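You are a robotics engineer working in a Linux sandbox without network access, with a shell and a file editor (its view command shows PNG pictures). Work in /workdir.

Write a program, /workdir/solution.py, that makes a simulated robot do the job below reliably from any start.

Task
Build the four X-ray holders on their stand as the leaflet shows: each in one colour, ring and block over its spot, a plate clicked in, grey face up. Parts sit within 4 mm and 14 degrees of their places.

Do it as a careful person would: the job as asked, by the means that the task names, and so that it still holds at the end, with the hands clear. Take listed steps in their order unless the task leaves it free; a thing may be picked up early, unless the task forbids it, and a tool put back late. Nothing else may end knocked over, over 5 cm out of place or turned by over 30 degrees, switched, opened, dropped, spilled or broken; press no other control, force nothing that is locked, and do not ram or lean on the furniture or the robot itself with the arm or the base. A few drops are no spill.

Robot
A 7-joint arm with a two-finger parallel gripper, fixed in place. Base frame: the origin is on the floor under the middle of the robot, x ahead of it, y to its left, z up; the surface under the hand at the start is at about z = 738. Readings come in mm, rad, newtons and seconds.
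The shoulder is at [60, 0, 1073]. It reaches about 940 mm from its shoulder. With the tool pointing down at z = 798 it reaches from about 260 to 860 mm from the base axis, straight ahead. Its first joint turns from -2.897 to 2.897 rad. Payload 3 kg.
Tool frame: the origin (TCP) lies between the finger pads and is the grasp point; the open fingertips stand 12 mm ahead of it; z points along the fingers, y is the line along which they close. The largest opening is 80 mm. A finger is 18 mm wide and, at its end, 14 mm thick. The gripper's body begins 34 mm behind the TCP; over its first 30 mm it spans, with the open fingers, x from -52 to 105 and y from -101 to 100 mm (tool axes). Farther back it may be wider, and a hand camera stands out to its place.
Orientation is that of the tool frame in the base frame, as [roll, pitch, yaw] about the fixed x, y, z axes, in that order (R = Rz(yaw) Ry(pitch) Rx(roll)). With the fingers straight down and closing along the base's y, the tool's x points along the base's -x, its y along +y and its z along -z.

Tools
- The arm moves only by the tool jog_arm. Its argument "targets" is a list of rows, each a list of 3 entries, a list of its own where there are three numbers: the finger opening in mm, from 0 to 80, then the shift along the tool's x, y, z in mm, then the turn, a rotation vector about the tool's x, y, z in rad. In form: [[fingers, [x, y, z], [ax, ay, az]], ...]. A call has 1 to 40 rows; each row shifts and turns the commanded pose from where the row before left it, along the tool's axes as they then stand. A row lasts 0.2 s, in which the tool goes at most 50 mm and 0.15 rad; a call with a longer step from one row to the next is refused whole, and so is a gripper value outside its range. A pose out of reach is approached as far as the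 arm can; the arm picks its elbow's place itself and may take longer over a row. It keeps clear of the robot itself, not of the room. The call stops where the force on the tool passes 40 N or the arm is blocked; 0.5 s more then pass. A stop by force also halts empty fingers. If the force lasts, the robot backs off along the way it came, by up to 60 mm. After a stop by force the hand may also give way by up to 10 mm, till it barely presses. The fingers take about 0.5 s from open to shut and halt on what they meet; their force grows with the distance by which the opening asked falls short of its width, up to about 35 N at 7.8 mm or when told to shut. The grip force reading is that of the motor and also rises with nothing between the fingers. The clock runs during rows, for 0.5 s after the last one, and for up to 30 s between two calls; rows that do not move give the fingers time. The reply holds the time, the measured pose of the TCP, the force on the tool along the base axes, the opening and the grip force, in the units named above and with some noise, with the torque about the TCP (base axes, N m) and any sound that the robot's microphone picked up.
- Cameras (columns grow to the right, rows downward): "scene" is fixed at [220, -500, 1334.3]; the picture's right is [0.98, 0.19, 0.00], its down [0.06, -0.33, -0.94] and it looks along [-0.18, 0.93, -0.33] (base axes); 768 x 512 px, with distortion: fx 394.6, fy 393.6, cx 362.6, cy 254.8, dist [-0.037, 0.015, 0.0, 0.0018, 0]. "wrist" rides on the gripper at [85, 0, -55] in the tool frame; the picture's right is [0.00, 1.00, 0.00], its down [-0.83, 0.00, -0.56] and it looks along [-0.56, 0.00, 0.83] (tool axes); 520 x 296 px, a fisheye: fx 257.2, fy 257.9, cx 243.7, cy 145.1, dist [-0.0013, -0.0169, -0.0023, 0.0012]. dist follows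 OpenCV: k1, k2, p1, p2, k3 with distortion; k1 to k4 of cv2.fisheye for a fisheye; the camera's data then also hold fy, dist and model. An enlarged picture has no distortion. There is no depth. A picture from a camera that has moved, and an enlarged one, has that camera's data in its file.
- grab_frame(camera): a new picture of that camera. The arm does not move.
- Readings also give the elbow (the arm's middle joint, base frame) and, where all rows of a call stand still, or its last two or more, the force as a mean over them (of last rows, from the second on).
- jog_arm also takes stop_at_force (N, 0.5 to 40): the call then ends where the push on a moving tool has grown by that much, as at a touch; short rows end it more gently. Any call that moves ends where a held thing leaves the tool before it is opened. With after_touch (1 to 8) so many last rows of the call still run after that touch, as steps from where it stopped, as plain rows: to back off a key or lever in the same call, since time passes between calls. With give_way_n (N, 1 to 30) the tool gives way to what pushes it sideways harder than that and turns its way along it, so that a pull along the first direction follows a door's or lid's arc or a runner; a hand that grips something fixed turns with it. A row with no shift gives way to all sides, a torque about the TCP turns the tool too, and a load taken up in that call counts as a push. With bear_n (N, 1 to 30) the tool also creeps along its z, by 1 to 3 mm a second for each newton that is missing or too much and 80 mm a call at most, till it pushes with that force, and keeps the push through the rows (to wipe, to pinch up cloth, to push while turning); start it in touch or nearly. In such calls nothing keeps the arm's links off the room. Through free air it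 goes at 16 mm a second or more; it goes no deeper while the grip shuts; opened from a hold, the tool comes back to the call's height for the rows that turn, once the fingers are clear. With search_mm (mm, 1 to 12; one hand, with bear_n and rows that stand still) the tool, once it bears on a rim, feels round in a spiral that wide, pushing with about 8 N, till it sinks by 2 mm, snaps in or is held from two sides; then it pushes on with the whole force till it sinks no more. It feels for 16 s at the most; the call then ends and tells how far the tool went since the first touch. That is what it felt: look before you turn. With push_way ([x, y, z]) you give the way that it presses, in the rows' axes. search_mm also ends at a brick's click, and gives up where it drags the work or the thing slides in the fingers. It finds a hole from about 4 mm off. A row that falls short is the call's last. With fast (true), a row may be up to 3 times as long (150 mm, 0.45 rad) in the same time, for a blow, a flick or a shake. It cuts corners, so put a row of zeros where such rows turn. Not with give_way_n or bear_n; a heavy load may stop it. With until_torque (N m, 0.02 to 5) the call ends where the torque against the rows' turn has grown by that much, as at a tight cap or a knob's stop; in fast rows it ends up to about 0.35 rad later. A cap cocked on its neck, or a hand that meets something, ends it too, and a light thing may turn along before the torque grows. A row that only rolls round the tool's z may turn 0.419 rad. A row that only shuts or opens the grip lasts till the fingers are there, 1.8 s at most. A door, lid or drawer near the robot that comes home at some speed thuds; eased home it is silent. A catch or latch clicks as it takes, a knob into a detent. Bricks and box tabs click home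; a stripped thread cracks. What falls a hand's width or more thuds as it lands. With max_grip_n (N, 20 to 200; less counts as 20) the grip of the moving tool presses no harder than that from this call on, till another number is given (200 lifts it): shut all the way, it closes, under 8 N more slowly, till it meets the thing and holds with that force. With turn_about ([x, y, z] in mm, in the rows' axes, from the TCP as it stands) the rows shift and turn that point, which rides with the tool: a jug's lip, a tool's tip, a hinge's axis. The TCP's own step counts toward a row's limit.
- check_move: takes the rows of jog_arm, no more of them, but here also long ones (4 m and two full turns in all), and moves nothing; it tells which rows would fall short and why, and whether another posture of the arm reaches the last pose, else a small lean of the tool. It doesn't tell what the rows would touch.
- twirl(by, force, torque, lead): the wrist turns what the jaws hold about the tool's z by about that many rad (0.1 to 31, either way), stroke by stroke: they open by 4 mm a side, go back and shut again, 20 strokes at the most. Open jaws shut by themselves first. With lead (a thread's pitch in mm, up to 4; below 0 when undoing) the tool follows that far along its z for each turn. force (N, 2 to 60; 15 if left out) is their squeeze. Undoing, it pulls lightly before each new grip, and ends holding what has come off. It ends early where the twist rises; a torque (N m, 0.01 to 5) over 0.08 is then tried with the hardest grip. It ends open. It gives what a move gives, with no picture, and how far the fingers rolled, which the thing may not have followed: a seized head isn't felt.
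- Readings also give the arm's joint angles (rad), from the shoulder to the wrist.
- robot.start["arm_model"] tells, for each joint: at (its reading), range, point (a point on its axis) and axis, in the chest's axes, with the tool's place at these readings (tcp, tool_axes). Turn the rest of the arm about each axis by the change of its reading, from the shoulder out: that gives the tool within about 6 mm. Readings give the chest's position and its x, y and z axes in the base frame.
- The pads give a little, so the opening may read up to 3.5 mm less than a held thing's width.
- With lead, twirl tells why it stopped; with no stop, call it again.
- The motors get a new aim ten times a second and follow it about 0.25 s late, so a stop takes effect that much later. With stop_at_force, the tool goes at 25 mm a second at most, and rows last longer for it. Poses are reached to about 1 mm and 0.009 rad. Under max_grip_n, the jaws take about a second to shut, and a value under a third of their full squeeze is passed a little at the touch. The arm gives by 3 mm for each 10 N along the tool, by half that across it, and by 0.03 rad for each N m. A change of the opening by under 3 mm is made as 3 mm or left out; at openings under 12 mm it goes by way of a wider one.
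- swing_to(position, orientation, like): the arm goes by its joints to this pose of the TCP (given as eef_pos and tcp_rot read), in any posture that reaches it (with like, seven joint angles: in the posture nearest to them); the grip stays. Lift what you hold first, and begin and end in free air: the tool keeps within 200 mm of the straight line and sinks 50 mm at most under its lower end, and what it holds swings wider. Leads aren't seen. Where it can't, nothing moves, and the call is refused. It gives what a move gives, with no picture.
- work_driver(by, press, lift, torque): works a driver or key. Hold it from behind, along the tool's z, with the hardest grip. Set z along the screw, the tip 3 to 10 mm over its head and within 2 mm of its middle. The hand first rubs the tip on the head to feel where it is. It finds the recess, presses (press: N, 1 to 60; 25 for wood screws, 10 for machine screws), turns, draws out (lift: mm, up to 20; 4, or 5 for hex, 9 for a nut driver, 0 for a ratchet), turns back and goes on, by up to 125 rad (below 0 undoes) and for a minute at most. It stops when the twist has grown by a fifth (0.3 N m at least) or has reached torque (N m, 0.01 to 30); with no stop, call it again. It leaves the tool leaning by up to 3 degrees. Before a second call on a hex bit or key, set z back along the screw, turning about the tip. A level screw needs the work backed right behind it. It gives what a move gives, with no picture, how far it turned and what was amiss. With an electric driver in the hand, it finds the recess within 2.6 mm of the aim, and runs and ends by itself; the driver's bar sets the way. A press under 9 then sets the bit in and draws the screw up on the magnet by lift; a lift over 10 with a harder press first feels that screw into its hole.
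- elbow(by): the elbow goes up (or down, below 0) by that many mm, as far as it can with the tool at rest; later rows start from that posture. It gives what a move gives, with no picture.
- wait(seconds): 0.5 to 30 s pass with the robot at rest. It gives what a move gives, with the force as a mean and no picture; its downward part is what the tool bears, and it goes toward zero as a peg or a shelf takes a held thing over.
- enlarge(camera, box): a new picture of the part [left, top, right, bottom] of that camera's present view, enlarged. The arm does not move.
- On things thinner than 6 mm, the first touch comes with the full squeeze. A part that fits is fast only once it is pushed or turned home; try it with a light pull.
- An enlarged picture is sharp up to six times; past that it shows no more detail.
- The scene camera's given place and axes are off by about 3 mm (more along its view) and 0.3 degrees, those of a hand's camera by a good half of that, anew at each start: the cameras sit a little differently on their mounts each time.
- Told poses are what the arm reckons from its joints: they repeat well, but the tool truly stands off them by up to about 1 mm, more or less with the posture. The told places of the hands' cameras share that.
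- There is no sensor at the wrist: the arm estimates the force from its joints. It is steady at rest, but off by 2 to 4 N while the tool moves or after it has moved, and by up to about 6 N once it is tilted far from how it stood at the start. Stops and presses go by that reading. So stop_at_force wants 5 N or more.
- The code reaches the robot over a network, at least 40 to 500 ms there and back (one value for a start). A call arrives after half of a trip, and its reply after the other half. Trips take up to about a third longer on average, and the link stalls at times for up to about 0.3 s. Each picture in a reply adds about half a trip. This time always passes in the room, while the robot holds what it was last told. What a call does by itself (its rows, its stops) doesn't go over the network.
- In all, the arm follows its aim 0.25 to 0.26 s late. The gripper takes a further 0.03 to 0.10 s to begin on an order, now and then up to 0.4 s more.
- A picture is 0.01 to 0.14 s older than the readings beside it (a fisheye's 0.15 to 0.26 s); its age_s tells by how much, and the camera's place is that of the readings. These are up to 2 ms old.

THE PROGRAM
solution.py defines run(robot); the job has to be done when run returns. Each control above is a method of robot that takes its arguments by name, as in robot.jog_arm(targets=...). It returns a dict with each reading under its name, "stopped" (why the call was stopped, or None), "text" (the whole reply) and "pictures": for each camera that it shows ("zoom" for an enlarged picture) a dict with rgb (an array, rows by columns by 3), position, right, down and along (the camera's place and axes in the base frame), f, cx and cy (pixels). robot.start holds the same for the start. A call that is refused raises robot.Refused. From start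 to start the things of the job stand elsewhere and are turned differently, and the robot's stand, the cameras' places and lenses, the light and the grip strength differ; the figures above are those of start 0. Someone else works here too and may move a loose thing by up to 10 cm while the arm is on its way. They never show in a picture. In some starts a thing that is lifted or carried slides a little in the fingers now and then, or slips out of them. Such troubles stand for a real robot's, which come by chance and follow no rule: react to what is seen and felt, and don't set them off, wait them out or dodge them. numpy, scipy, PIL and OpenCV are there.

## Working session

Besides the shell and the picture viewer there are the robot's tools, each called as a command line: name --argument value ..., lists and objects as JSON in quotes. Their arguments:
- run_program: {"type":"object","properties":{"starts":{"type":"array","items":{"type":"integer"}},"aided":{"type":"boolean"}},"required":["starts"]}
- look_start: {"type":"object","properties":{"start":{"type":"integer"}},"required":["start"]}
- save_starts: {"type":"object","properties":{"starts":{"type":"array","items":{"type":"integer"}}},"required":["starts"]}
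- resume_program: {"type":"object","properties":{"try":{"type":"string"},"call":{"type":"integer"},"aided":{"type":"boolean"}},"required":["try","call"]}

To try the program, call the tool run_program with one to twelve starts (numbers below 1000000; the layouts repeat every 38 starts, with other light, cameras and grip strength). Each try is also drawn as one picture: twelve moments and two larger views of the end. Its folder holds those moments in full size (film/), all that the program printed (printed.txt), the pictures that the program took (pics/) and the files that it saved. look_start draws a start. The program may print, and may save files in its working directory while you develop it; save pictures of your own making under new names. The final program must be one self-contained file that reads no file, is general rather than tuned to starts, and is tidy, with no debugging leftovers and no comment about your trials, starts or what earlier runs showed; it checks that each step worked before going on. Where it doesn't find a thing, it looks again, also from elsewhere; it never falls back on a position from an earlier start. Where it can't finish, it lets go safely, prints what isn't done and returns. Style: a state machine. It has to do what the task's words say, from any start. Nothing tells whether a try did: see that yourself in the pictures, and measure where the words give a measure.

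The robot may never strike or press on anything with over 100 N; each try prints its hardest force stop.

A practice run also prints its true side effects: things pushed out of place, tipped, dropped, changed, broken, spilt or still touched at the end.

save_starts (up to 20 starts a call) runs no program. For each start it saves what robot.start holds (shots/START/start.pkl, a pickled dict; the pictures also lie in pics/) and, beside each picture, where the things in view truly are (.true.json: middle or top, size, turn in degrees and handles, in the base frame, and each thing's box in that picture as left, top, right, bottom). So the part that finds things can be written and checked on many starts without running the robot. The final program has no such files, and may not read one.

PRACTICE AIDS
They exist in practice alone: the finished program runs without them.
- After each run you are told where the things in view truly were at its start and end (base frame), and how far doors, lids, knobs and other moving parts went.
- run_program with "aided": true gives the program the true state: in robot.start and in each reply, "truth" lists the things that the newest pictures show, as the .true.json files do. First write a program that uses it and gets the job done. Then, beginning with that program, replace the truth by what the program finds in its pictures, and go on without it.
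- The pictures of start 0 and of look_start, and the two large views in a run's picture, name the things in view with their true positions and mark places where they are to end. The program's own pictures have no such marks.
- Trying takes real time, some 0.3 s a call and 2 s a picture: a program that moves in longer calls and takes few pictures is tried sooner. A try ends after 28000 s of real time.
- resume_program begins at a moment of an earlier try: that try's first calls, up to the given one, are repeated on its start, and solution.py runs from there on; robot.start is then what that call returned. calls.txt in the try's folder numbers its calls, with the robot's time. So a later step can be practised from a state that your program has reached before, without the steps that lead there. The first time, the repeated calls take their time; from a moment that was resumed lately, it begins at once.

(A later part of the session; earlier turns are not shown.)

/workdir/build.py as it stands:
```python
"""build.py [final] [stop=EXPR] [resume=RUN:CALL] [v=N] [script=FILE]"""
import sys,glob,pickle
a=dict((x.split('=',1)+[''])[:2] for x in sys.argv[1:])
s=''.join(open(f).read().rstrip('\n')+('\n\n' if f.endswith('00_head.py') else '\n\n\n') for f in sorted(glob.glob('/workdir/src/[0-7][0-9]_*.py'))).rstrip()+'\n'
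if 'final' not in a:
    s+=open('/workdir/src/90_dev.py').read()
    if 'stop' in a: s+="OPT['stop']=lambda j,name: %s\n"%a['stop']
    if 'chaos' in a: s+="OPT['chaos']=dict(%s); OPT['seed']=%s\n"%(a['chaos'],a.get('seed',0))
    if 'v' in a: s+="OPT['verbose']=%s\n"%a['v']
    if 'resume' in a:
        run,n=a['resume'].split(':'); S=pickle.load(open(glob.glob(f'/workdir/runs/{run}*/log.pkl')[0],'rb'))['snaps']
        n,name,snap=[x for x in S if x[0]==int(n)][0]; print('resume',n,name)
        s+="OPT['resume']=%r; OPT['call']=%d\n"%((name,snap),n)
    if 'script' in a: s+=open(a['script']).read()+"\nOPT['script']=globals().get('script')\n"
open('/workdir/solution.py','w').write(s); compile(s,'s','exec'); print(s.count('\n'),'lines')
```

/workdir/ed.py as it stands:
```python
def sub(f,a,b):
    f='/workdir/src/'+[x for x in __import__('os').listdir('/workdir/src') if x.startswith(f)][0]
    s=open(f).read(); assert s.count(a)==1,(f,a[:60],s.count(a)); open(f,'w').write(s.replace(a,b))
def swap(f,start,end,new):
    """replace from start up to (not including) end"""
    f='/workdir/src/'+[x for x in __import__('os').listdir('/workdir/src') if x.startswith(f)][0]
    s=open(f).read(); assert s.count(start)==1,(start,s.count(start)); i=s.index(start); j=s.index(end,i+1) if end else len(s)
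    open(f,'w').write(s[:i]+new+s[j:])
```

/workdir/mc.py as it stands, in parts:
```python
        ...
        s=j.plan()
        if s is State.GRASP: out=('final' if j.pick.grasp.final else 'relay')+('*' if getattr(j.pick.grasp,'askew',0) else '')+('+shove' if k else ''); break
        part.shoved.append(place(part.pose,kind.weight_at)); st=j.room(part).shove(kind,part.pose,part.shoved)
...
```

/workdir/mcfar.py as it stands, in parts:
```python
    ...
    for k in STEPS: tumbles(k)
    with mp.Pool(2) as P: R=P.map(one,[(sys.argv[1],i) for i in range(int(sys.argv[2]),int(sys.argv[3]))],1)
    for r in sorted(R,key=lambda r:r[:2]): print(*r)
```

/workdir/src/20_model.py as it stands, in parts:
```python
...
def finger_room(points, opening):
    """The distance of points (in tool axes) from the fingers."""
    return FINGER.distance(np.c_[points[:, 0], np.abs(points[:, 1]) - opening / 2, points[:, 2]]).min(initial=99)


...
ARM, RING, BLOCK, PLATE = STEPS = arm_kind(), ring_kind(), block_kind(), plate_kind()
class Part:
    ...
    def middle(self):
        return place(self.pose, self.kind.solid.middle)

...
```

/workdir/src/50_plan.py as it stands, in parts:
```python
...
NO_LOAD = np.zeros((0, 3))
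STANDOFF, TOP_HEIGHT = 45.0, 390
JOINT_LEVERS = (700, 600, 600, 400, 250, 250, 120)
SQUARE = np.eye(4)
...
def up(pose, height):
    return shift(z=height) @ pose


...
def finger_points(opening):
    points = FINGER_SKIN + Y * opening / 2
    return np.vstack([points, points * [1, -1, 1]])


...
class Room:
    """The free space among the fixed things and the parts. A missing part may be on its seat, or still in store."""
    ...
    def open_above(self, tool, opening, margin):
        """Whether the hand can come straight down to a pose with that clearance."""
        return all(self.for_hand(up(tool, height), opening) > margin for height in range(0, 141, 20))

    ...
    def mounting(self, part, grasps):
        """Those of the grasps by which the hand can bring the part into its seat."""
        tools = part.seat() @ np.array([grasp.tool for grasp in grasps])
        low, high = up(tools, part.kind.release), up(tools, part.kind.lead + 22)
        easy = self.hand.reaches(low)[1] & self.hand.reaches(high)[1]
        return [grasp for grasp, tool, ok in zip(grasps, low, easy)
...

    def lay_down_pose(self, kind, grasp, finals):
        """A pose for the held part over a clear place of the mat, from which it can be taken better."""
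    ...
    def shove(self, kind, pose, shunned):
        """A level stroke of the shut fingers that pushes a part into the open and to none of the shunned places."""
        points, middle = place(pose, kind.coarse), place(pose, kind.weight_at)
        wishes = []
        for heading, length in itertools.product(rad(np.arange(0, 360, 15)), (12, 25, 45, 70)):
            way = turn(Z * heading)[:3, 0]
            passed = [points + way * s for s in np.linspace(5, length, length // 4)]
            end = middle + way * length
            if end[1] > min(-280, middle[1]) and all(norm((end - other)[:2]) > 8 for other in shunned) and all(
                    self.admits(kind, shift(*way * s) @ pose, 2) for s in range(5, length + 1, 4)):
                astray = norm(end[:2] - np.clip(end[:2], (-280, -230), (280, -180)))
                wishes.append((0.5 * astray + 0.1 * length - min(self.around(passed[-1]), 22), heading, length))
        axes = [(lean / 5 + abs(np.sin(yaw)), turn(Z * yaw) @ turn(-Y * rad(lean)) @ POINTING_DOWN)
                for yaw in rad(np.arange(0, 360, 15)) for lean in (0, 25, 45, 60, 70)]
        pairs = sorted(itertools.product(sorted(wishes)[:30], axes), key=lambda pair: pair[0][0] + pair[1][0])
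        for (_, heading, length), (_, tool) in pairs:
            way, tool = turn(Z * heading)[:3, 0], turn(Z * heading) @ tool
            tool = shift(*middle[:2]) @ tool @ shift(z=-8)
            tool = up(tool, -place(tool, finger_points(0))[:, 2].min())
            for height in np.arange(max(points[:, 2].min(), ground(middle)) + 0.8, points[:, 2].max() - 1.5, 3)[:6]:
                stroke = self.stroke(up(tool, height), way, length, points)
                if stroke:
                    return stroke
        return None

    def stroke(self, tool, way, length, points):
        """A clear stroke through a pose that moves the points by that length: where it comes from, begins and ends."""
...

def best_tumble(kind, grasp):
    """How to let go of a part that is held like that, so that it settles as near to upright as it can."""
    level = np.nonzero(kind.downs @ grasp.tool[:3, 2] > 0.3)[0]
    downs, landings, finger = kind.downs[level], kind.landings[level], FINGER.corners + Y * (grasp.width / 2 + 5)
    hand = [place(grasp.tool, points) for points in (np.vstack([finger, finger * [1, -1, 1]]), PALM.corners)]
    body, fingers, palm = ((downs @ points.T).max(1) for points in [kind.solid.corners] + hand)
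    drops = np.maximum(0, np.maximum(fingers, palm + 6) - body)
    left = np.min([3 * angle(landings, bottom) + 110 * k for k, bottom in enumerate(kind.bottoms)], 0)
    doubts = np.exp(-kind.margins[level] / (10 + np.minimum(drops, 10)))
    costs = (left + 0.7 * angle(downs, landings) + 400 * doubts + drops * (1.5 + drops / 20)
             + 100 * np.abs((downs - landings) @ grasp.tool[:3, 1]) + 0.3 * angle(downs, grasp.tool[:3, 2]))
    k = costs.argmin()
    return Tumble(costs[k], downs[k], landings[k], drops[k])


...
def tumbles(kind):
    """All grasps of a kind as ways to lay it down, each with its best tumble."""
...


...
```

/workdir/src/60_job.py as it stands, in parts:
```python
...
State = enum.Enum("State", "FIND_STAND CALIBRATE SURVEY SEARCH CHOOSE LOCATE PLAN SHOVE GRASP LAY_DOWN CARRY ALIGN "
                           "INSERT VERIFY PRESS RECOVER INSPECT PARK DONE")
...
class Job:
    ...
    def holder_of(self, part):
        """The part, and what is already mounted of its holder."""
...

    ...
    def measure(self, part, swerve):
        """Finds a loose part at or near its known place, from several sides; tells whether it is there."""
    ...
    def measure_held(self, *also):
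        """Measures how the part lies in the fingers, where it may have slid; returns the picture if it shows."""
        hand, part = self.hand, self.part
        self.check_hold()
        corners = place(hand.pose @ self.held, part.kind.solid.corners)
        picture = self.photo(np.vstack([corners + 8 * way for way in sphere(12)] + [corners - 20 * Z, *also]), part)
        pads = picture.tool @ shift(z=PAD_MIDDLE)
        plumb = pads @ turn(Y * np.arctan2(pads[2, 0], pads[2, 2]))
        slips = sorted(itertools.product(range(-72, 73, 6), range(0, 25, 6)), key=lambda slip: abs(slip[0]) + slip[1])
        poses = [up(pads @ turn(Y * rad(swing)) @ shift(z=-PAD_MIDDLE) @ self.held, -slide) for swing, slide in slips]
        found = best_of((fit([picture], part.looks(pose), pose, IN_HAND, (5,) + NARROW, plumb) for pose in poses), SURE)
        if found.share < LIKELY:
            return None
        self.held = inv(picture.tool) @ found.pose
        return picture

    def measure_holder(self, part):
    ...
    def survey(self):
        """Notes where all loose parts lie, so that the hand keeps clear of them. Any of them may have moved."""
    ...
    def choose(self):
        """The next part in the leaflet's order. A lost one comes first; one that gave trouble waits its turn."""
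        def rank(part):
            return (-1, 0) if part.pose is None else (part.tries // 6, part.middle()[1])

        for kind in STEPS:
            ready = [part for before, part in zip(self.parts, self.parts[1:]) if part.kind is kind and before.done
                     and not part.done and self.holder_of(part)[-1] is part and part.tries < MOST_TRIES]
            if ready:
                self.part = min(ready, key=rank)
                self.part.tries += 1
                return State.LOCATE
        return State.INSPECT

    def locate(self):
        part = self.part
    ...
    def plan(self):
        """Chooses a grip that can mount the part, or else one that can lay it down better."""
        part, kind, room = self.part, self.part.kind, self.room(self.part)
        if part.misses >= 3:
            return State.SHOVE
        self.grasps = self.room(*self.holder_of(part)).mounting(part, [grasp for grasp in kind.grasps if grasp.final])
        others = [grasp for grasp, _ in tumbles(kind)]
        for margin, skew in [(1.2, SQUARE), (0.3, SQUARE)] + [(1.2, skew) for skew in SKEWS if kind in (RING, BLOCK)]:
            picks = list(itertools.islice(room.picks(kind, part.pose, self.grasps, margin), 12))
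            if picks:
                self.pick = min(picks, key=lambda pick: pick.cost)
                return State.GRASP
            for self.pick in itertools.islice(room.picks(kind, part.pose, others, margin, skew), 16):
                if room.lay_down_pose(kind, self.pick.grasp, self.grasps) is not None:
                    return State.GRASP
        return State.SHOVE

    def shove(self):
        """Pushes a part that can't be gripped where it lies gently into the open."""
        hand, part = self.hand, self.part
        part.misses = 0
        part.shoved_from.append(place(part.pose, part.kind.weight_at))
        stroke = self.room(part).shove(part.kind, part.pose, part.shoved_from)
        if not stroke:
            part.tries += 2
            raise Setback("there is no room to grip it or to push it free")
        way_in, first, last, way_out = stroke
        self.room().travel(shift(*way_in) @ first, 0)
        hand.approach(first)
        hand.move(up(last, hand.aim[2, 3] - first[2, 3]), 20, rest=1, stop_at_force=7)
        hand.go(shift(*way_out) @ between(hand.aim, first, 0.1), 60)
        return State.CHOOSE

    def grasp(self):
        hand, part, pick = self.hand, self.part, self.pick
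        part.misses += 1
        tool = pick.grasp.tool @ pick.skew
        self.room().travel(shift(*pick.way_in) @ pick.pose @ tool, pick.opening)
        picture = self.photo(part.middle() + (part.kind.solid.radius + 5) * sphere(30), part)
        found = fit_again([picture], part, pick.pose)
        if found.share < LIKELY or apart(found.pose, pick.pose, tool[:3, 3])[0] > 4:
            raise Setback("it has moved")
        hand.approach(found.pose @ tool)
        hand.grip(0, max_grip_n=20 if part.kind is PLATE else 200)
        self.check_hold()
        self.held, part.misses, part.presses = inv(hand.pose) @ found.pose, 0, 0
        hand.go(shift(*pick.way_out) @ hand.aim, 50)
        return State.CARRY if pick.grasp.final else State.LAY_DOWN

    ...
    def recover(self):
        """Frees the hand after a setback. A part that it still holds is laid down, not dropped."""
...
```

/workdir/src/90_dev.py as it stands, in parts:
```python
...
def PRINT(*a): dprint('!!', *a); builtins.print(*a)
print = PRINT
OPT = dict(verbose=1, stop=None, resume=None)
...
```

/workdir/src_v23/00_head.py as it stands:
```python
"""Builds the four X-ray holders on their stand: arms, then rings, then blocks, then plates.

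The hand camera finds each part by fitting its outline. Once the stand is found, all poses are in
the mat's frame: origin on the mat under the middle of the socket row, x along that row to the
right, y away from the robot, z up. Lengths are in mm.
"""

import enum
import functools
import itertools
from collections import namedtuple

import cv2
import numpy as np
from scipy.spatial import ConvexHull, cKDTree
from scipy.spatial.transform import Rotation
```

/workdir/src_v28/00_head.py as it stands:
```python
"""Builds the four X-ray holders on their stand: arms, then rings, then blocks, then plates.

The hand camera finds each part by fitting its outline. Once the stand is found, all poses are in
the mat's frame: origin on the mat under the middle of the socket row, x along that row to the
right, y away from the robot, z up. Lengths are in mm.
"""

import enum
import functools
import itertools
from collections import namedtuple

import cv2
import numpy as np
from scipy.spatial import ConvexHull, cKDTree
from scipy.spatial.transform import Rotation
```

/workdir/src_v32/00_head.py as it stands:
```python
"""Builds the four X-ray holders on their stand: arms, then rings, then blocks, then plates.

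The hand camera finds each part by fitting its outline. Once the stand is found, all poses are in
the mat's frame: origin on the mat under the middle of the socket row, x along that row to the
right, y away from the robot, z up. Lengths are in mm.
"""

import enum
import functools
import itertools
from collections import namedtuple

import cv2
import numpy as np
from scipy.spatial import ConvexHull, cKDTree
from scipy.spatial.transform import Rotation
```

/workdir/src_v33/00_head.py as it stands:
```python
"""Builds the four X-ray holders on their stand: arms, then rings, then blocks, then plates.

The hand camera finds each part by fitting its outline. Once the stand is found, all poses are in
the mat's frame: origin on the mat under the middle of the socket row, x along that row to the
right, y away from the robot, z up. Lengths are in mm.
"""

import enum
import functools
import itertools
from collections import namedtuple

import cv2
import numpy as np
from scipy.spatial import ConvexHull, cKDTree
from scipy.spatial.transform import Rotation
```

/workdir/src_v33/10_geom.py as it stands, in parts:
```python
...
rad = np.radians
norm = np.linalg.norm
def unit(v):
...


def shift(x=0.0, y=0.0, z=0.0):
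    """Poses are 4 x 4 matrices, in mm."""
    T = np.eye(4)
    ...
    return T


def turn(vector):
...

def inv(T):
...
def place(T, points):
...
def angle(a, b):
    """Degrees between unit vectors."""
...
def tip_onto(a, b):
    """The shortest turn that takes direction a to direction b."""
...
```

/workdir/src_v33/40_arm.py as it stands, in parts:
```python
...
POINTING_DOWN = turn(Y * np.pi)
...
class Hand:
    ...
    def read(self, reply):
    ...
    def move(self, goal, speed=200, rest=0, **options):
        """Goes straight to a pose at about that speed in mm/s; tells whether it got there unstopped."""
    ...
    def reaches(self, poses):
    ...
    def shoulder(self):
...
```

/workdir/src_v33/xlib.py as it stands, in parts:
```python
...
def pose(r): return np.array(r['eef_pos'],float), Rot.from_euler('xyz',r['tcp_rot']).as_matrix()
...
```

resume_program --try "035_start21" --call 85 --aided true

```text
start 21: the program ran to its end; ended at 195 s after 31 calls; force stops 0; side effects: none; picture: runs/037_start21/film.png
truly, at the start (base frame, mm): teal collared arm middle [320.0, 617.0, 808.0], turned -30.0 degrees; teal aiming ring middle [601.0, 585.0, 755.0], turned -30.0 degrees; teal holder block middle [786.0, 486.0, 742.0], turned 31.0 degrees; orange collared arm middle [283.0, 552.0, 808.0], turned -30.0 degrees; orange aiming ring middle [162.0, 841.0, 755.0], turned -30.0 degrees; orange holder block middle [529.0, 514.0, 752.0], turned 151.0 degrees; purple collared arm middle [264.0, 649.0, 808.0], turned -30.0 degrees; purple aiming ring middle [698.0, 574.0, 755.0], turned -50.0 degrees; purple holder block middle [170.0, 674.0, 752.0], turned 14.0 degrees; green collared arm middle [226.0, 585.0, 808.0],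 turned -30.0 degrees; green aiming ring middle [242.0, 795.0, 755.0], turned -30.0 degrees; green holder block middle [86.0, 713.0, 752.0], turned 177.0 degrees; sleeved plate middle [398.0, 571.0, 756.0], turned -30.0 degrees; sleeved plate middle [358.0, 502.0, 756.0], turned -30.0 degrees; sleeved plate middle [463.0, 533.0, 756.0], turned -30.0 degrees; sleeved plate middle [422.0, 464.0, 756.0], turned -30.0 degrees
truly, at the end (base frame, mm): teal collared arm middle [320.0, 617.0, 808.0], turned -30.0 degrees; teal aiming ring middle [601.0, 585.0, 755.0], turned -30.0 degrees; teal holder block middle [496.0, 401.0, 752.0], turned -50.0 degrees; orange collared arm middle [283.0, 552.0, 808.0], turned -30.0 degrees; orange aiming ring middle [162.0, 841.0, 755.0], turned -30.0 degrees; orange holder block middle [529.0, 514.0, 752.0], turned 151.0 degrees; purple collared arm middle [264.0, 649.0, 808.0], turned -30.0 degrees; purple aiming ring middle [698.0, 574.0, 755.0], turned -50.0 degrees; purple holder block middle [170.0, 674.0, 752.0], turned 14.0 degrees; green collared arm middle [226.0, 585.0, 808.0], turned -30.0 degrees; green aiming ring middle [242.0, 795.0, 755.0], turned -30.0 degrees; green holder block middle [86.0, 713.0, 752.0], turned 177.0 degrees; sleeved plate middle [398.0, 571.0, 756.0], turned -30.0 degrees; sleeved plate middle [358.0, 502.0, 756.0], turned -30.0 degrees; sleeved plate middle [463.0, 533.0, 756.0], turned -30.0 degrees; sleeved plate middle [422.0, 464.0, 756.0], turned -30.0 degrees
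block [417.5 -10.6  -3.9] d 934.0 down [ 0.   -0.49 -0.87] ang 87.0
State.GRASP
[0.   5.26 2.26] r[30.  0.  0.] 43.20874240990632 22
width 21.5 [-0.8, 0.5, 8.1]
width 21.5 [-0.2, 2.1, 1.6]
False 0.42105263157894735 [0. 0. 0.] r[ 0. -0.  0.]
width 21.5 [-0.1, 2.0, 1.5]
True 0.8237885462555066 [-2.29 -0.8  -2.8 ] r[-0.   2.7  0.2]
width 21.5 [-0.1, 2.0, 1.5]
width 21.5 [-0.5, 0.5, 1.7]
block [ 210.2 -230.6    6.1] d 673.0 down [-0.   -0.49 -0.87] ang 2.0
```

```bash
cd /workdir && cat > tmp/e.py <<'P'
from ed import *
sub('60','self.held, part.misses, part.presses = inv(hand.pose) @ found.pose, 0, 0','self.held, part.misses, part.presses = pick.skew @ inv(hand.pose) @ found.pose, 0, 0')
swap('60','        """Chooses a grip that can mount the part','    def shove(self)','''        """Chooses a grip that can mount the part, or else one that can lay it down better.

        A ring or block that no square grip reaches is taken askew: it turns square as the fingers shut.
        """
        part, kind, room = self.part, self.part.kind, self.room(self.part)
        if part.misses >= 3:
            return State.SHOVE
        self.grasps = self.room(*self.holder_of(part)).mounting(part, [grasp for grasp in kind.grasps if grasp.final])

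        def to_lay_down(margin, skew):
            picks = room.picks(kind, part.pose, [grasp for grasp, _ in tumbles(kind)], margin, skew)
            return (pick for pick in itertools.islice(picks, 16)
                    if room.lay_down_pose(kind, pick.grasp, self.grasps) is not None)

        def choices():
            for margin in (1.2, 0.3):
                picks = room.picks(kind, part.pose, self.grasps, margin)
                yield from sorted(itertools.islice(picks, 12), key=lambda pick: pick.cost)
                yield from to_lay_down(margin, SQUARE)
            for skew in SKEWS if kind in (RING, BLOCK) else []:
                yield from to_lay_down(1.2, skew)

        self.pick = next(choices(), None)
        return State.GRASP if self.pick else State.SHOVE

''')
sub('50','''                if stroke:
                    return stroke
        return None
''','''                if stroke:
                    return stroke
        drags = (self.drag(kind, pose, place(turn(Z * heading), X * length)) for _, heading, length in sorted(wishes)[:4])
        return next(filter(None, drags), None)
''')
sub('50','''def best_tumble(''','''    def drag(self, kind, pose, way):
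        """A stroke of the shut fingertips that bear lightly on a part, low and far out so that it doesn't tip."""
        points, outward = place(pose, kind.fine), self.hand.outward(pose[:3, 3])
        tips = tip_onto(X, outward) @ turn(-Y * rad(40)) @ POINTING_DOWN @ shift(-9, 0, -12)
        rests = []
        for x, y, _ in points[::len(points) // 60]:
            tool = shift(x, y, points[:, 2].max()) @ tips
            while (gap := finger_room(place(inv(tool), points), 0)) > 0.3:
                tool = up(tool, -gap)
            rests.append(up(tool, -2.5))
        for first in sorted(rests, key=lambda tool: tool[:3, 3] @ (Z - 0.5 * outward)):
            passed = [shift(*way * s) @ first for s in np.linspace(0, 1, 10)]
            if self.hand.reaches(passed)[1].all() and all(self.open_above(tool, 0, 1.5) for tool in passed):
                return 25 * Z, first, passed[-1], 35 * Z
        return None


def best_tumble(''')
sub('50','''        return None


    def drag(''','''        return None

    def drag(''')
P
./py tmp/e.py
cat > tmp/s3.py <<'P'
def script(j):
    hand=j.hand; OPT['verbose']=2
    Room.stroke=lambda *a: None
    for c,kind in TESTS:
        part=j.part=[p for p in j.parts if p.kind is kind and p.colour==c][0]
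        def tell(): PRINT(part,part.middle().round(1),'d',norm(part.middle()-hand.shoulder()).round(),'down',-part.pose[2,:3],'ang',angle(unit(part.pose[:3,1]*[1,1,0]),hand.outward(part.middle())).round())
        j.measure(part,0); tell()
        st=j.room(part).shove(kind,part.pose,[])
        if not st: PRINT('none'); continue
        PRINT('  tip',place(inv(part.pose)@st[1],(9,0,12)),'by',(st[2]-st[1])[:3,3])
        try: j.shove()
        except Setback as e: PRINT(e); j.recover()
        part.pose=shift(*(st[2]-st[1])[:3,3]/2)@part.pose
        if j.measure(part,0): tell()
        else: j.survey(); tell()
TESTS=[('teal',BLOCK),('purple',RING),('teal',BLOCK),('orange',RING),('green',BLOCK)]
P
python3 build.py resume=035_start21:85 script=tmp/s3.py
```

```text
resume 85 CHOOSE
1927 lines
```

resume_program --try "035_start21" --call 85 --aided true

```text
start 21: the program ran to its end; ended at 310 s after 86 calls; force stops 0; side effects: none; picture: runs/038_start21/film.png
truly, at the start (base frame, mm): teal collared arm middle [320.0, 617.0, 808.0], turned -30.0 degrees; teal aiming ring middle [601.0, 585.0, 755.0], turned -30.0 degrees; teal holder block middle [786.0, 486.0, 742.0], turned 31.0 degrees; orange collared arm middle [283.0, 552.0, 808.0], turned -30.0 degrees; orange aiming ring middle [162.0, 841.0, 755.0], turned -30.0 degrees; orange holder block middle [529.0, 514.0, 752.0], turned 151.0 degrees; purple collared arm middle [264.0, 649.0, 808.0], turned -30.0 degrees; purple aiming ring middle [698.0, 574.0, 755.0], turned -50.0 degrees; purple holder block middle [170.0, 674.0, 752.0], turned 14.0 degrees; green collared arm middle [226.0, 585.0, 808.0], turned -30.0 degrees; green aiming ring middle [242.0, 795.0,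 755.0], turned -30.0 degrees; green holder block middle [86.0, 713.0, 752.0], turned 177.0 degrees; sleeved plate middle [398.0, 571.0, 756.0], turned -30.0 degrees; sleeved plate middle [358.0, 502.0, 756.0], turned -30.0 degrees; sleeved plate middle [463.0, 533.0, 756.0], turned -30.0 degrees; sleeved plate middle [422.0, 464.0, 756.0], turned -30.0 degrees
truly, at the end (base frame, mm): teal collared arm middle [320.0, 617.0, 808.0], turned -30.0 degrees; teal aiming ring middle [601.0, 585.0, 755.0], turned -30.0 degrees; teal holder block middle [736.0, 453.0, 742.0], turned 27.0 degrees; orange collared arm middle [283.0, 552.0, 808.0], turned -30.0 degrees; orange aiming ring middle [162.0, 841.0, 755.0], turned -30.0 degrees; orange holder block middle [529.0, 514.0, 752.0], turned 151.0 degrees; purple collared arm middle [264.0, 649.0, 808.0], turned -30.0 degrees; purple holder block middle [170.0, 674.0, 752.0], turned 14.0 degrees; green collared arm middle [226.0, 585.0, 808.0], turned -30.0 degrees; green aiming ring middle [242.0, 795.0, 755.0], turned -30.0 degrees; green holder block middle [87.0, 688.0, 752.0], turned 172.0 degrees; sleeved plate middle [398.0, 571.0, 756.0], turned -30.0 degrees; sleeved plate middle [358.0, 502.0, 756.0], turned -30.0 degrees; sleeved plate middle [463.0, 533.0, 756.0], turned -30.0 degrees; sleeved plate middle [422.0, 464.0, 756.0], turned -30.0 degrees; work board middle [374.0, 609.0, 755.0], turned -30.0 degrees
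the teal holder's block [417.6 -10.5  -3.9] d 934.0 down [-0.   -0.49 -0.87] ang 87.0
  tip [ 13.71 -25.06  37.85] by [-35.   -60.62   0.  ]
the teal holder's block [397.6 -43.3  -3.9] d 898.0 down [-0.   -0.49 -0.87] ang 84.0
the purple holder's ring [297.7  21.5   9.1] d 915.0 down [-0.  0. -1.] ang 2.0
  tip [-10.59  -8.52  13.85] by [  0. -70.   0.]
the purple holder's ring [297.8  21.6   9.1] d 916.0 down [-0.  0. -1.] ang 2.0
the teal holder's block [397.8 -43.2  -3.9] d 898.0 down [ 0.   -0.49 -0.87] ang 84.0
  tip [ 16.73 -19.78  34.3 ] by [-18.12 -67.61   0.  ]
the teal holder's block [391.2 -64.8  -3.9] d 878.0 down [ 0.   -0.49 -0.87] ang 84.0
the orange holder's ring [-300.2  -18.6    9. ] d 905.0 down [-0. -0. -1.] ang 23.0
none
the green holder's block [-301.4 -168.2    6.1] d 782.0 down [-0.   -0.49 -0.87] ang 179.0
  tip [-14.84 -33.4   30.97] by [ 17.68 -17.68   0.  ]
the green holder's block [-287.5 -188.3    6.1] d 760.0 down [-0.   -0.49 -0.87] ang 174.0
```

```bash
cd /workdir && grep -B5 "^SHOVE" runs/038_start21/detail.txt | cut -c1-170
```

```text
    #94 jog_arm t160.1 at [430.   -2.7  53.8] F[-0.4  1.3  2. ] w0.0  
    #95 jog_arm t161.8 at [429.9  -2.7  34. ] F[-0.1  0.5  2.4] w0.0  
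    #96 jog_arm t163.4 at [430.2  -2.9  29.6] F[-0.4 -0.3  5.1] w0.0  
    #97 jog_arm t166.3 at [411.5 -35.1  29.5] F[1.8 1.7 6.2] w0.0 stopped in row 11: the force on the tool changed by as much as was asked; the commanded pose now lies on
    #98 jog_arm t167.6 at [414.6 -31.8  63.3] F[0.9 1.9 2.5] w0.0  
SHOVE the teal holder's block calls 92-98 t168 cpu 5.1
--
    #112 jog_arm t195.5 at [295.1  45.4  54.2] F[-0.6  0.5  2.6] w0.0  
    #113 jog_arm t197.0 at [294.8  44.8  34.4] F[-0.8  0.4  1.9] w0.0  
    #114 jog_arm t198.6 at [295.   45.4  30.4] F[-0.7 -0.   4.6] w0.0  
    #115 jog_arm t203.1 at [294.9 -24.5  29.3] F[-0.6  2.2  2.3] w0.0  
    #116 jog_arm t204.3 at [295.1 -17.7  64.4] F[-0.3  1.8  2.8] w0.0  
SHOVE the purple holder's ring calls 110-116 t204 cpu 4.2
--
    #137 jog_arm t243.1 at [406.8 -30.4  53.2] F[0.  0.7 1.1] w0.0  
    #138 jog_arm t244.5 at [406.8 -30.4  33.1] F[0.3 1.3 1. ] w0.0  
    #139 jog_arm t246.2 at [407.3 -30.1  29.8] F[0.7 1.  3.9] w0.0  
    #140 jog_arm t248.2 at [402.3 -48.8  29. ] F[0.6 0.8 5. ] w0.0 stopped in row 7: the force on the tool changed by as much as was asked; the commanded pose now lies on
    #141 jog_arm t249.4 at [402.7 -47.1  63.6] F[0.3 1.3 2.5] w0.0  
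SHOVE the teal holder's block calls 135-141 t249 cpu 4.7
--
    #161 jog_arm t294.9 at [-293.  -152.8   53.8] F[-2.2  1.7  3. ] w0.0  
    #162 jog_arm t296.3 at [-293.5 -152.8   33.5] F[-1.8  0.9  3.2] w0.0  
    #163 jog_arm t298.0 at [-293.3 -152.1   29.5] F[-2.2  2.1  4.8] w0.0  
    #164 jog_arm t300.2 at [-275.6 -169.9   30. ] F[-3.2  2.5  5.9] w0.0  
    #165 jog_arm t301.5 at [-277.1 -168.4   63.9] F[-0.9  1.6  1.7] w0.0  
SHOVE the green holder's block calls 159-165 t302 cpu 5.1
```

```bash
cd /workdir && cat > tmp/e.py <<'P'
from ed import *
swap('50','    def drag(','def best_tumble(','''    def drag(self, points, way):
        """A stroke of the shut fingertips that bear lightly on a part, low and far out so that it doesn't tip."""
        outward = self.hand.outward(points.mean(0))
        tips = tip_onto(X, outward) @ turn(-Y * rad(40)) @ POINTING_DOWN @ shift(-9, 0, -12)
        for point in points[np.argsort(points @ (Z - 0.5 * outward))]:
            tool = shift(*point) @ tips
            passed = [shift(*way * s - 2.5 * Z) @ tool for s in np.linspace(0, 1, 10)]
            if finger_room(place(inv(tool), points), 0) > -0.3 and self.hand.reaches(passed)[1].all() and all(
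                    self.open_above(pose, 0, 1.5) for pose in passed):
                return 25 * Z, passed[0], passed[-1], 35 * Z
        return None


''')
sub('50','''        drags = (self.drag(kind, pose, place(turn(Z * heading), X * length)) for _, heading, length in sorted(wishes)[:4])
        return next(filter(None, drags), None)
''','''        ways = [place(turn(Z * heading), X * length) for _, heading, length in sorted(wishes)[:8]]
        return next(filter(None, (self.drag(place(pose, kind.fine), way) for way in ways)), None)
''')
P
./py tmp/e.py
python3 build.py resume=035_start21:85 script=tmp/s3.py
```

```text
resume 85 CHOOSE
1923 lines
```

resume_program --try "035_start21" --call 85 --aided true

```text
start 21: the program ran to its end; ended at 368 s after 99 calls; force stops 0; side effects: none; picture: runs/039_start21/film.png
truly, at the start (base frame, mm): teal collared arm middle [320.0, 617.0, 808.0], turned -30.0 degrees; teal aiming ring middle [601.0, 585.0, 755.0], turned -30.0 degrees; teal holder block middle [786.0, 486.0, 742.0], turned 31.0 degrees; orange collared arm middle [283.0, 552.0, 808.0], turned -30.0 degrees; orange aiming ring middle [162.0, 841.0, 755.0], turned -30.0 degrees; orange holder block middle [529.0, 514.0, 752.0], turned 151.0 degrees; purple collared arm middle [264.0, 649.0, 808.0], turned -30.0 degrees; purple aiming ring middle [698.0, 574.0, 755.0], turned -50.0 degrees; purple holder block middle [170.0, 674.0, 752.0], turned 14.0 degrees; green collared arm middle [226.0, 585.0, 808.0], turned -30.0 degrees; green aiming ring middle [242.0, 795.0, 755.0], turned -30.0 degrees; green holder block middle [86.0, 713.0, 752.0], turned 177.0 degrees; sleeved plate middle [398.0, 571.0, 756.0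], turned -30.0 degrees; sleeved plate middle [358.0, 502.0, 756.0], turned -30.0 degrees; sleeved plate middle [463.0, 533.0, 756.0], turned -30.0 degrees; sleeved plate middle [422.0, 464.0, 756.0], turned -30.0 degrees
truly, at the end (base frame, mm): teal collared arm middle [320.0, 617.0, 808.0], turned -30.0 degrees; teal aiming ring middle [601.0, 585.0, 755.0], turned -30.0 degrees; teal holder block middle [702.0, 420.0, 742.0], turned 58.0 degrees; orange collared arm middle [283.0, 552.0, 808.0], turned -30.0 degrees; orange aiming ring middle [151.0, 822.0, 755.0], turned -30.0 degrees; orange holder block middle [529.0, 514.0, 752.0], turned 151.0 degrees; purple collared arm middle [264.0, 649.0, 808.0], turned -30.0 degrees; purple aiming ring middle [666.0, 543.0, 755.0], turned -51.0 degrees; purple holder block middle [170.0, 674.0, 752.0], turned 14.0 degrees; green collared arm middle [226.0, 585.0, 808.0], turned -30.0 degrees; green aiming ring middle [242.0, 795.0, 755.0], turned -30.0 degrees; green holder block middle [84.0, 687.0, 752.0], turned 178.0 degrees; sleeved plate middle [398.0, 571.0, 756.0], turned -30.0 degrees; sleeved plate middle [358.0, 502.0, 756.0], turned -30.0 degrees; sleeved plate middle [463.0, 533.0, 756.0], turned -30.0 degrees; sleeved plate middle [422.0, 464.0, 756.0], turned -30.0 degrees
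the teal holder's block [417.7 -10.3  -3.9] d 934.0 down [ 0.   -0.49 -0.87] ang 87.0
  tip [10.95  4.09 29.95] by [-35.   -60.62   0.  ]
the teal holder's block [389.2 -64.5  -3.9] d 877.0 down [-0.   -0.49 -0.87] ang 116.0
the purple holder's ring [297.7  21.4   9.1] d 915.0 down [-0.  0. -1.] ang 2.0
  tip [ 0.93 -0.94 15.5 ] by [-18.12 -67.61   0.  ]
the purple holder's ring [286.2 -21.9   9. ] d 874.0 down [-0. -0. -1.] ang 3.0
the teal holder's block [389.2 -64.6  -3.9] d 877.0 down [-0.   -0.49 -0.87] ang 116.0
  tip [ 19.45 -19.31  33.81] by [-11.65 -43.47   0.  ]
the teal holder's block [ 378.6 -110.6   -3.9] d 835.0 down [ 0.   -0.49 -0.87] ang 115.0
the orange holder's ring [-300.1  -18.7    9. ] d 905.0 down [ 0. -0. -1.] ang 23.0
  tip [-5.9  6.  14.6] by [  0. -25.   0.]
the orange holder's ring [-300.1  -41.5    9. ] d 885.0 down [-0.  0. -1.] ang 24.0
the green holder's block [-301.3 -168.3    6.1] d 782.0 down [-0.   -0.49 -0.87] ang 179.0
  tip [ 13.76 -34.96  30.81] by [ 17.68 -17.68   0.  ]
the green holder's block [-290.  -191.     6.1] d 759.0 down [ 0.   -0.49 -0.87] ang 180.0
```

```bash
cd /workdir && cat > tmp/e.py <<'P'
from ed import *
sub('60','''            part.tries += 1
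            hand.move(up(hand.aim, 30), 100)
            return State.LAY_DOWN
''','''            part.tries += 1
            hand.move(up(hand.aim, 30), 100)
            self.pick = self.pick._replace(grasp=self.pick.grasp._replace(width=hand.width))
            return State.LAY_DOWN
''')
P
./py tmp/e.py; export OMP_NUM_THREADS=1 OPENBLAS_NUM_THREADS=1; time timeout 570 ./py mcfar.py block 0 70 | grep -v "final \[\|relay \[\|^[0-9]* [0-9]* relay skew"
```

```text
real	9m30.018s
user	0m6.465s
sys	0m0.148s
```

```bash
cd /workdir && pkill -f mcfar; cat > tmp/e.py <<'P'
from ed import *
swap('50','        pairs = sorted(itertools.product(sorted(wishes)[:30]','            for height in np.arange(max(points','''        wishes.sort()
        pairs = sorted(itertools.product(wishes[:30], axes), key=lambda pair: pair[0][0] + pair[1][0])
        tools = [shift(*middle) @ turn(Z * heading) @ tool @ shift(z=-8) for (_, heading, _), (_, tool) in pairs]
        for k in np.nonzero(self.hand.reaches(tools)[1])[0]:
            _, heading, length = pairs[k][0]
            way, tool = turn(Z * heading)[:3, 0], up(tools[k], -place(tools[k], finger_points(0))[:, 2].min())
''')
sub('50','for _, heading, length in sorted(wishes)[:8]]','for _, heading, length in wishes[:8]]')
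swap('50','        for point in points[np.argsort(points @','def best_tumble(','''        tools = np.array([shift(*point) @ tips for point in points[np.argsort(points @ (Z - 0.5 * outward))]])
        for tool in tools[self.hand.reaches(tools)[1] & self.hand.reaches(shift(*way) @ tools)[1]]:
            passed = [shift(*way * s - 2.5 * Z) @ tool for s in np.linspace(0, 1, 10)]
            if finger_room(place(inv(tool), points), 0) > -0.3 and all(self.open_above(at, 0, 1.5) for at in passed):
                return 25 * Z, passed[0], passed[-1], 35 * Z
        return None


''')
s=open('/workdir/mcfar.py').read()
s=s.replace("""    with mp.Pool(2) as P: R=P.map(one,[(sys.argv[1],i) for i in range(int(sys.argv[2]),int(sys.argv[3]))],1)
    for r in sorted(R,key=lambda r:r[:2]): print(*r)""","""    with mp.Pool(2) as P:
        for r in P.imap_unordered(one,[(sys.argv[1],i) for i in range(int(sys.argv[2]),int(sys.argv[3]))],1): print(*r,flush=True)""")
open('/workdir/mcfar.py','w').write(s)
P
./py tmp/e.py; export OMP_NUM_THREADS=1 OPENBLAS_NUM_THREADS=1; time timeout 570 ./py mcfar.py block 0 70 > tmp/o.txt; sort -n tmp/o.txt | grep -v "final \[\|relay \[\|^[0-9]* [0-9]* relay skew"; wc -l tmp/o.txt
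```

```text
940 23 relay+shove skew [22.  0.  0.] w30 o44 pad [  0.  -36.7  35.1] tilt 30 [317.5  22.9   2.1] [ 0.2 -0.4 -0.9] 29 [[-7.0, -2.0]] 8s
941 56 relay+shove [404.6  42.3   5.6] [-1.  -0.  -0.3] 81 [[-33.0, -56.0]] 11s
950 5 relay+shove skew [8. 8. 0.] w22 o39 pad [ 0.   3.1 23.8] tilt 18 [398.6 -26.1  -3.9] [ 0.  -0.5 -0.9] 104 [[-17.0, -63.0]] 9s
952 17 stuck [326.3  36.    9.7] [ 0.8  0.  -0.6] 111 [] 13s
956 10 stuck [393.3  10.   12.4] [-0.   0.3  1. ] 58 [] 12s
957 66 relay+shove [325.4  41.8   9.7] [-0.8  0.  -0.6] 59 [[-2.0, -7.0], [2.0, -7.0], [-7.0, -2.0]] 23s
960 4 relay+shove skew [8. 8. 0.] w30 o35 pad [  0.  -36.   35.2] tilt 38 [383.4  -2.9  -3.9] [-0.  -0.5 -0.9] 66 [[0.0, -65.0]] 7s
961 64 relay+shove [376.9  39.3  -3.2] [-0.  -0.5 -0.9] 119 [[0.0, -65.0]] 7s
963 41 stuck [382.    2.1  -3.9] [ 0.  -0.5 -0.9] 106 [] 8s
70 tmp/o.txt
real	1m30.042s
user	2m37.073s
sys	0m0.280s
```

```bash
cd /workdir && export OMP_NUM_THREADS=1 OPENBLAS_NUM_THREADS=1; (timeout 270 ./py mc.py block 60; timeout 270 ./py mc.py arm 40) > tmp/o1.txt 2>&1 & (timeout 200 ./py mc.py ring 60; timeout 200 ./py mc.py plate 40; timeout 150 ./py mcfar.py ring 0 70 | grep -v "final \[\|relay \[") > tmp/o2.txt 2>&1; wait; cd /workdir; cat tmp/o1.txt tmp/o2.txt; python3 build.py
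```

```text
949 5 relay skew [-8.  8.  0.] w12 o31 pad [-4.4  0.  19.6] tilt 45 [398.6 -26.   -1. ] [-0. -0. -1.] 104 [] 1s
956 9 relay skew [16. 16.  0.] w12 o30 pad [ 0.   3.6 16.3] tilt 46 [374.1  -0.5   3.9] [-0.  -0.1 -1. ] 127 [] 1s
962 10 relay skew [22.  0.  0.] w6 o23 pad [-23.3 -20.8  -6.8] tilt 47 [393.3  10.   -5.9] [-0.  -0.2  1. ] 58 [] 2s
945 14 relay skew [21. 21.  0.] w6 o37 pad [-16.1 -13.2  -6.6] tilt 31 [328.9  38.5  27.5] [ 0.8  0.6 -0. ] 170 [] 1s
961 4 stuck [383.4  -2.9  -5.9] [-0.  -0.2  1. ] 110 [] 9s
953 28 relay skew [-8. -8.  0.] w6 o23 pad [-11.7 -61.4  12.6] tilt 47 [358.9  40.3   4.6] [ 0.   0.2 -1. ] 41 [] 1s
941 42 relay+shove [386.9  -2.3  17.5] [ 0.8  0.6 -0. ] 178 [[-17.0, -63.0]] 8s
962 41 stuck [382.    2.1  -1. ] [-0. -0. -1.] 107 [] 10s
931 43 relay skew [8. 8. 0.] w6 o24 pad [-22.6 -52.4  -7.9] tilt 29 [311.5  24.5  26.6] [-0.7  0.7  0.1] 4 [] 0s
962 51 relay+shove [398.3  23.8  -5.9] [-0.  -0.2  1. ] 112 [[0.0, -65.0]] 8s
927 59 relay skew [8. 8. 0.] w6 o23 pad [-14.5 -59.7   6.4] tilt 40 [238.4  46.4  17.6] [-0.3  0.2 -0.9] 110 [] 1s
952 46 stuck [270.6  45.7  13.5] [-0.  -0.1 -1. ] 70 [] 13s
954 66 relay skew [30.  0.  0.] w6 o25 pad [-23.8 -50.3  12.9] tilt 45 [325.7  44.1  25.9] [-0.4  0.9  0. ] 21 [] 2s
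961 64 stuck [376.6  39.3  -1. ] [-0. -0. -1.] 119 [] 10s
1905 lines
```

```bash
cd /workdir && export OMP_NUM_THREADS=1 OPENBLAS_NUM_THREADS=1; cat tmp/o1.txt; ls -la tmp/o1.txt tmp/o2.txt /tmp/o* 2>&1; time timeout 100 ./py -u mc.py block 6 0 1 2 3 4 5
```

```text
ls: cannot access '/tmp/o*': No such file or directory
-rw-r--r-- 1 agent agent    0 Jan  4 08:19 tmp/o1.txt
-rw-r--r-- 1 agent agent 1317 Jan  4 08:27 tmp/o2.txt
0 relay [ -0.3 -86.4  25.1] down [-0.   0.4  0.9] x [1.  0.2 0. ] [] 3s
1 relay [ 31.1 -93.   17.8] down [ 0.  -0.5 -0.8] x [ 0.7 -0.7 -0. ] [] 3s
2 relay [-157.7  -54.6   32.1] down [-0.8  0.5 -0.2] x [-0.4 -0.4  0.8] [] 29s
3 relay [  10.  -116.5   11.5] down [ 0.  -0.3 -1. ] x [ 0.4  0.9 -0. ] [] 3s
4 final [-224.7 -116.1    6.1] down [ 0.  -0.5 -0.9] x [ 0.3  0.9 -0. ] [] 1s
5 relay [ 62.7 -74.3  35.4] down [ 0.9  0.3 -0. ] x [ 0.2 -0.3 -0.9] [] 1s
block {'relay': 5, 'final': 1} 39s
real	0m39.748s
user	0m39.602s
sys	0m0.124s
```

```bash
cd /workdir && export OMP_NUM_THREADS=1 OPENBLAS_NUM_THREADS=1; sed -i "s/('\*' if getattr(j.pick.grasp,'askew',0) else '')/('' if np.allclose(j.pick.skew,SQUARE) else '*')/" mc.py; timeout 200 ./py -m cProfile -s cumtime mc.py block 6 2 | head -30 | cut -c1-150
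```

```text
2 relay* [-157.7  -54.6   32.1] down [-0.8  0.5 -0.2] x [-0.4 -0.4  0.8] [] 32s
block {'relay*': 1} 32s
         9163203 function calls (9146608 primitive calls) in 32.987 seconds

   Ordered by: cumulative time

   ncalls  tottime  percall  cumtime  percall filename:lineno(function)
    524/1    0.005    0.000   32.989   32.989 {built-in method builtins.exec}
        1    0.000    0.000   32.989   32.989 mc.py:1(<module>)
        1    0.001    0.001   31.809   31.809 60_job.py:238(plan)
       84    0.000    0.000   29.922    0.356 {built-in method builtins.next}
        2    0.000    0.000   29.921   14.961 60_job.py:253(choices)
       11    0.004    0.000   29.018    2.638 60_job.py:250(<genexpr>)
       15    0.175    0.012   28.986    1.932 50_plan.py:126(picks)
    36878    4.637    0.000   22.993    0.001 50_plan.py:75(for_hand)
      792    0.005    0.000   14.233    0.018 50_plan.py:156(ways)
     1585    4.297    0.003   14.223    0.009 50_plan.py:158(is_free)
9322/9319    0.007    0.000   10.015    0.001 {built-in method builtins.all}
   560030    7.496    0.000    7.496    0.000 {method 'reduce' of 'numpy.ufunc' objects}
    90064    1.393    0.000    7.061    0.000 10_geom.py:151(distance)
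     1637    0.002    0.000    6.235    0.004 50_plan.py:84(open_above)
    14733    0.014    0.000    6.229    0.000 50_plan.py:86(<genexpr>)
    78708    0.023    0.000    5.017    0.000 _methods.py:66(_all)
    38491    0.022    0.000    4.987    0.000 {method 'all' of 'numpy.ndarray' objects}
    90064    3.916    0.000    3.916    0.000 {method 'reduceat' of 'numpy.ufunc' objects}
     7922    0.025    0.000    3.778    0.000 50_plan.py:160(<genexpr>)
   167098    3.645    0.000    3.670    0.000 10_geom.py:29(place)
    49358    0.148    0.000    2.642    0.000 20_model.py:116(finger_room)
   332349    0.108    0.000    2.098    0.000 {method 'min' of 'numpy.ndarray' objects}
   332637    0.066    0.000    1.990    0.000 _methods.py:45(_amin)
```

```bash
cd /workdir && cat > tmp/e.py <<'P'
from ed import *
sub('60','''            for skew in SKEWS if kind in (RING, BLOCK) else []:
                yield from to_lay_down(1.2, skew)
''','''            if norm(part.middle() - self.hand.shoulder()) > FAR_OUT:
                for skew in SKEWS:
                    yield from to_lay_down(1.2, skew)
''')
sub('60','A ring or block that no square grip reaches is taken askew: it turns square as the fingers shut.','A part that lies too far out for a square grip is taken askew: it turns square as the fingers shut.')
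sub('50','STANDOFF, TOP_HEIGHT = 45.0, 390','STANDOFF, TOP_HEIGHT, FAR_OUT = 45.0, 390, 875')
P
./py tmp/e.py; python3 build.py; export OMP_NUM_THREADS=1 OPENBLAS_NUM_THREADS=1; (for k in block ring plate arm; do nice ./py -u mc.py $k 40; done) > tmp/o1.txt 2>&1 &
```

```text
1906 lines
```

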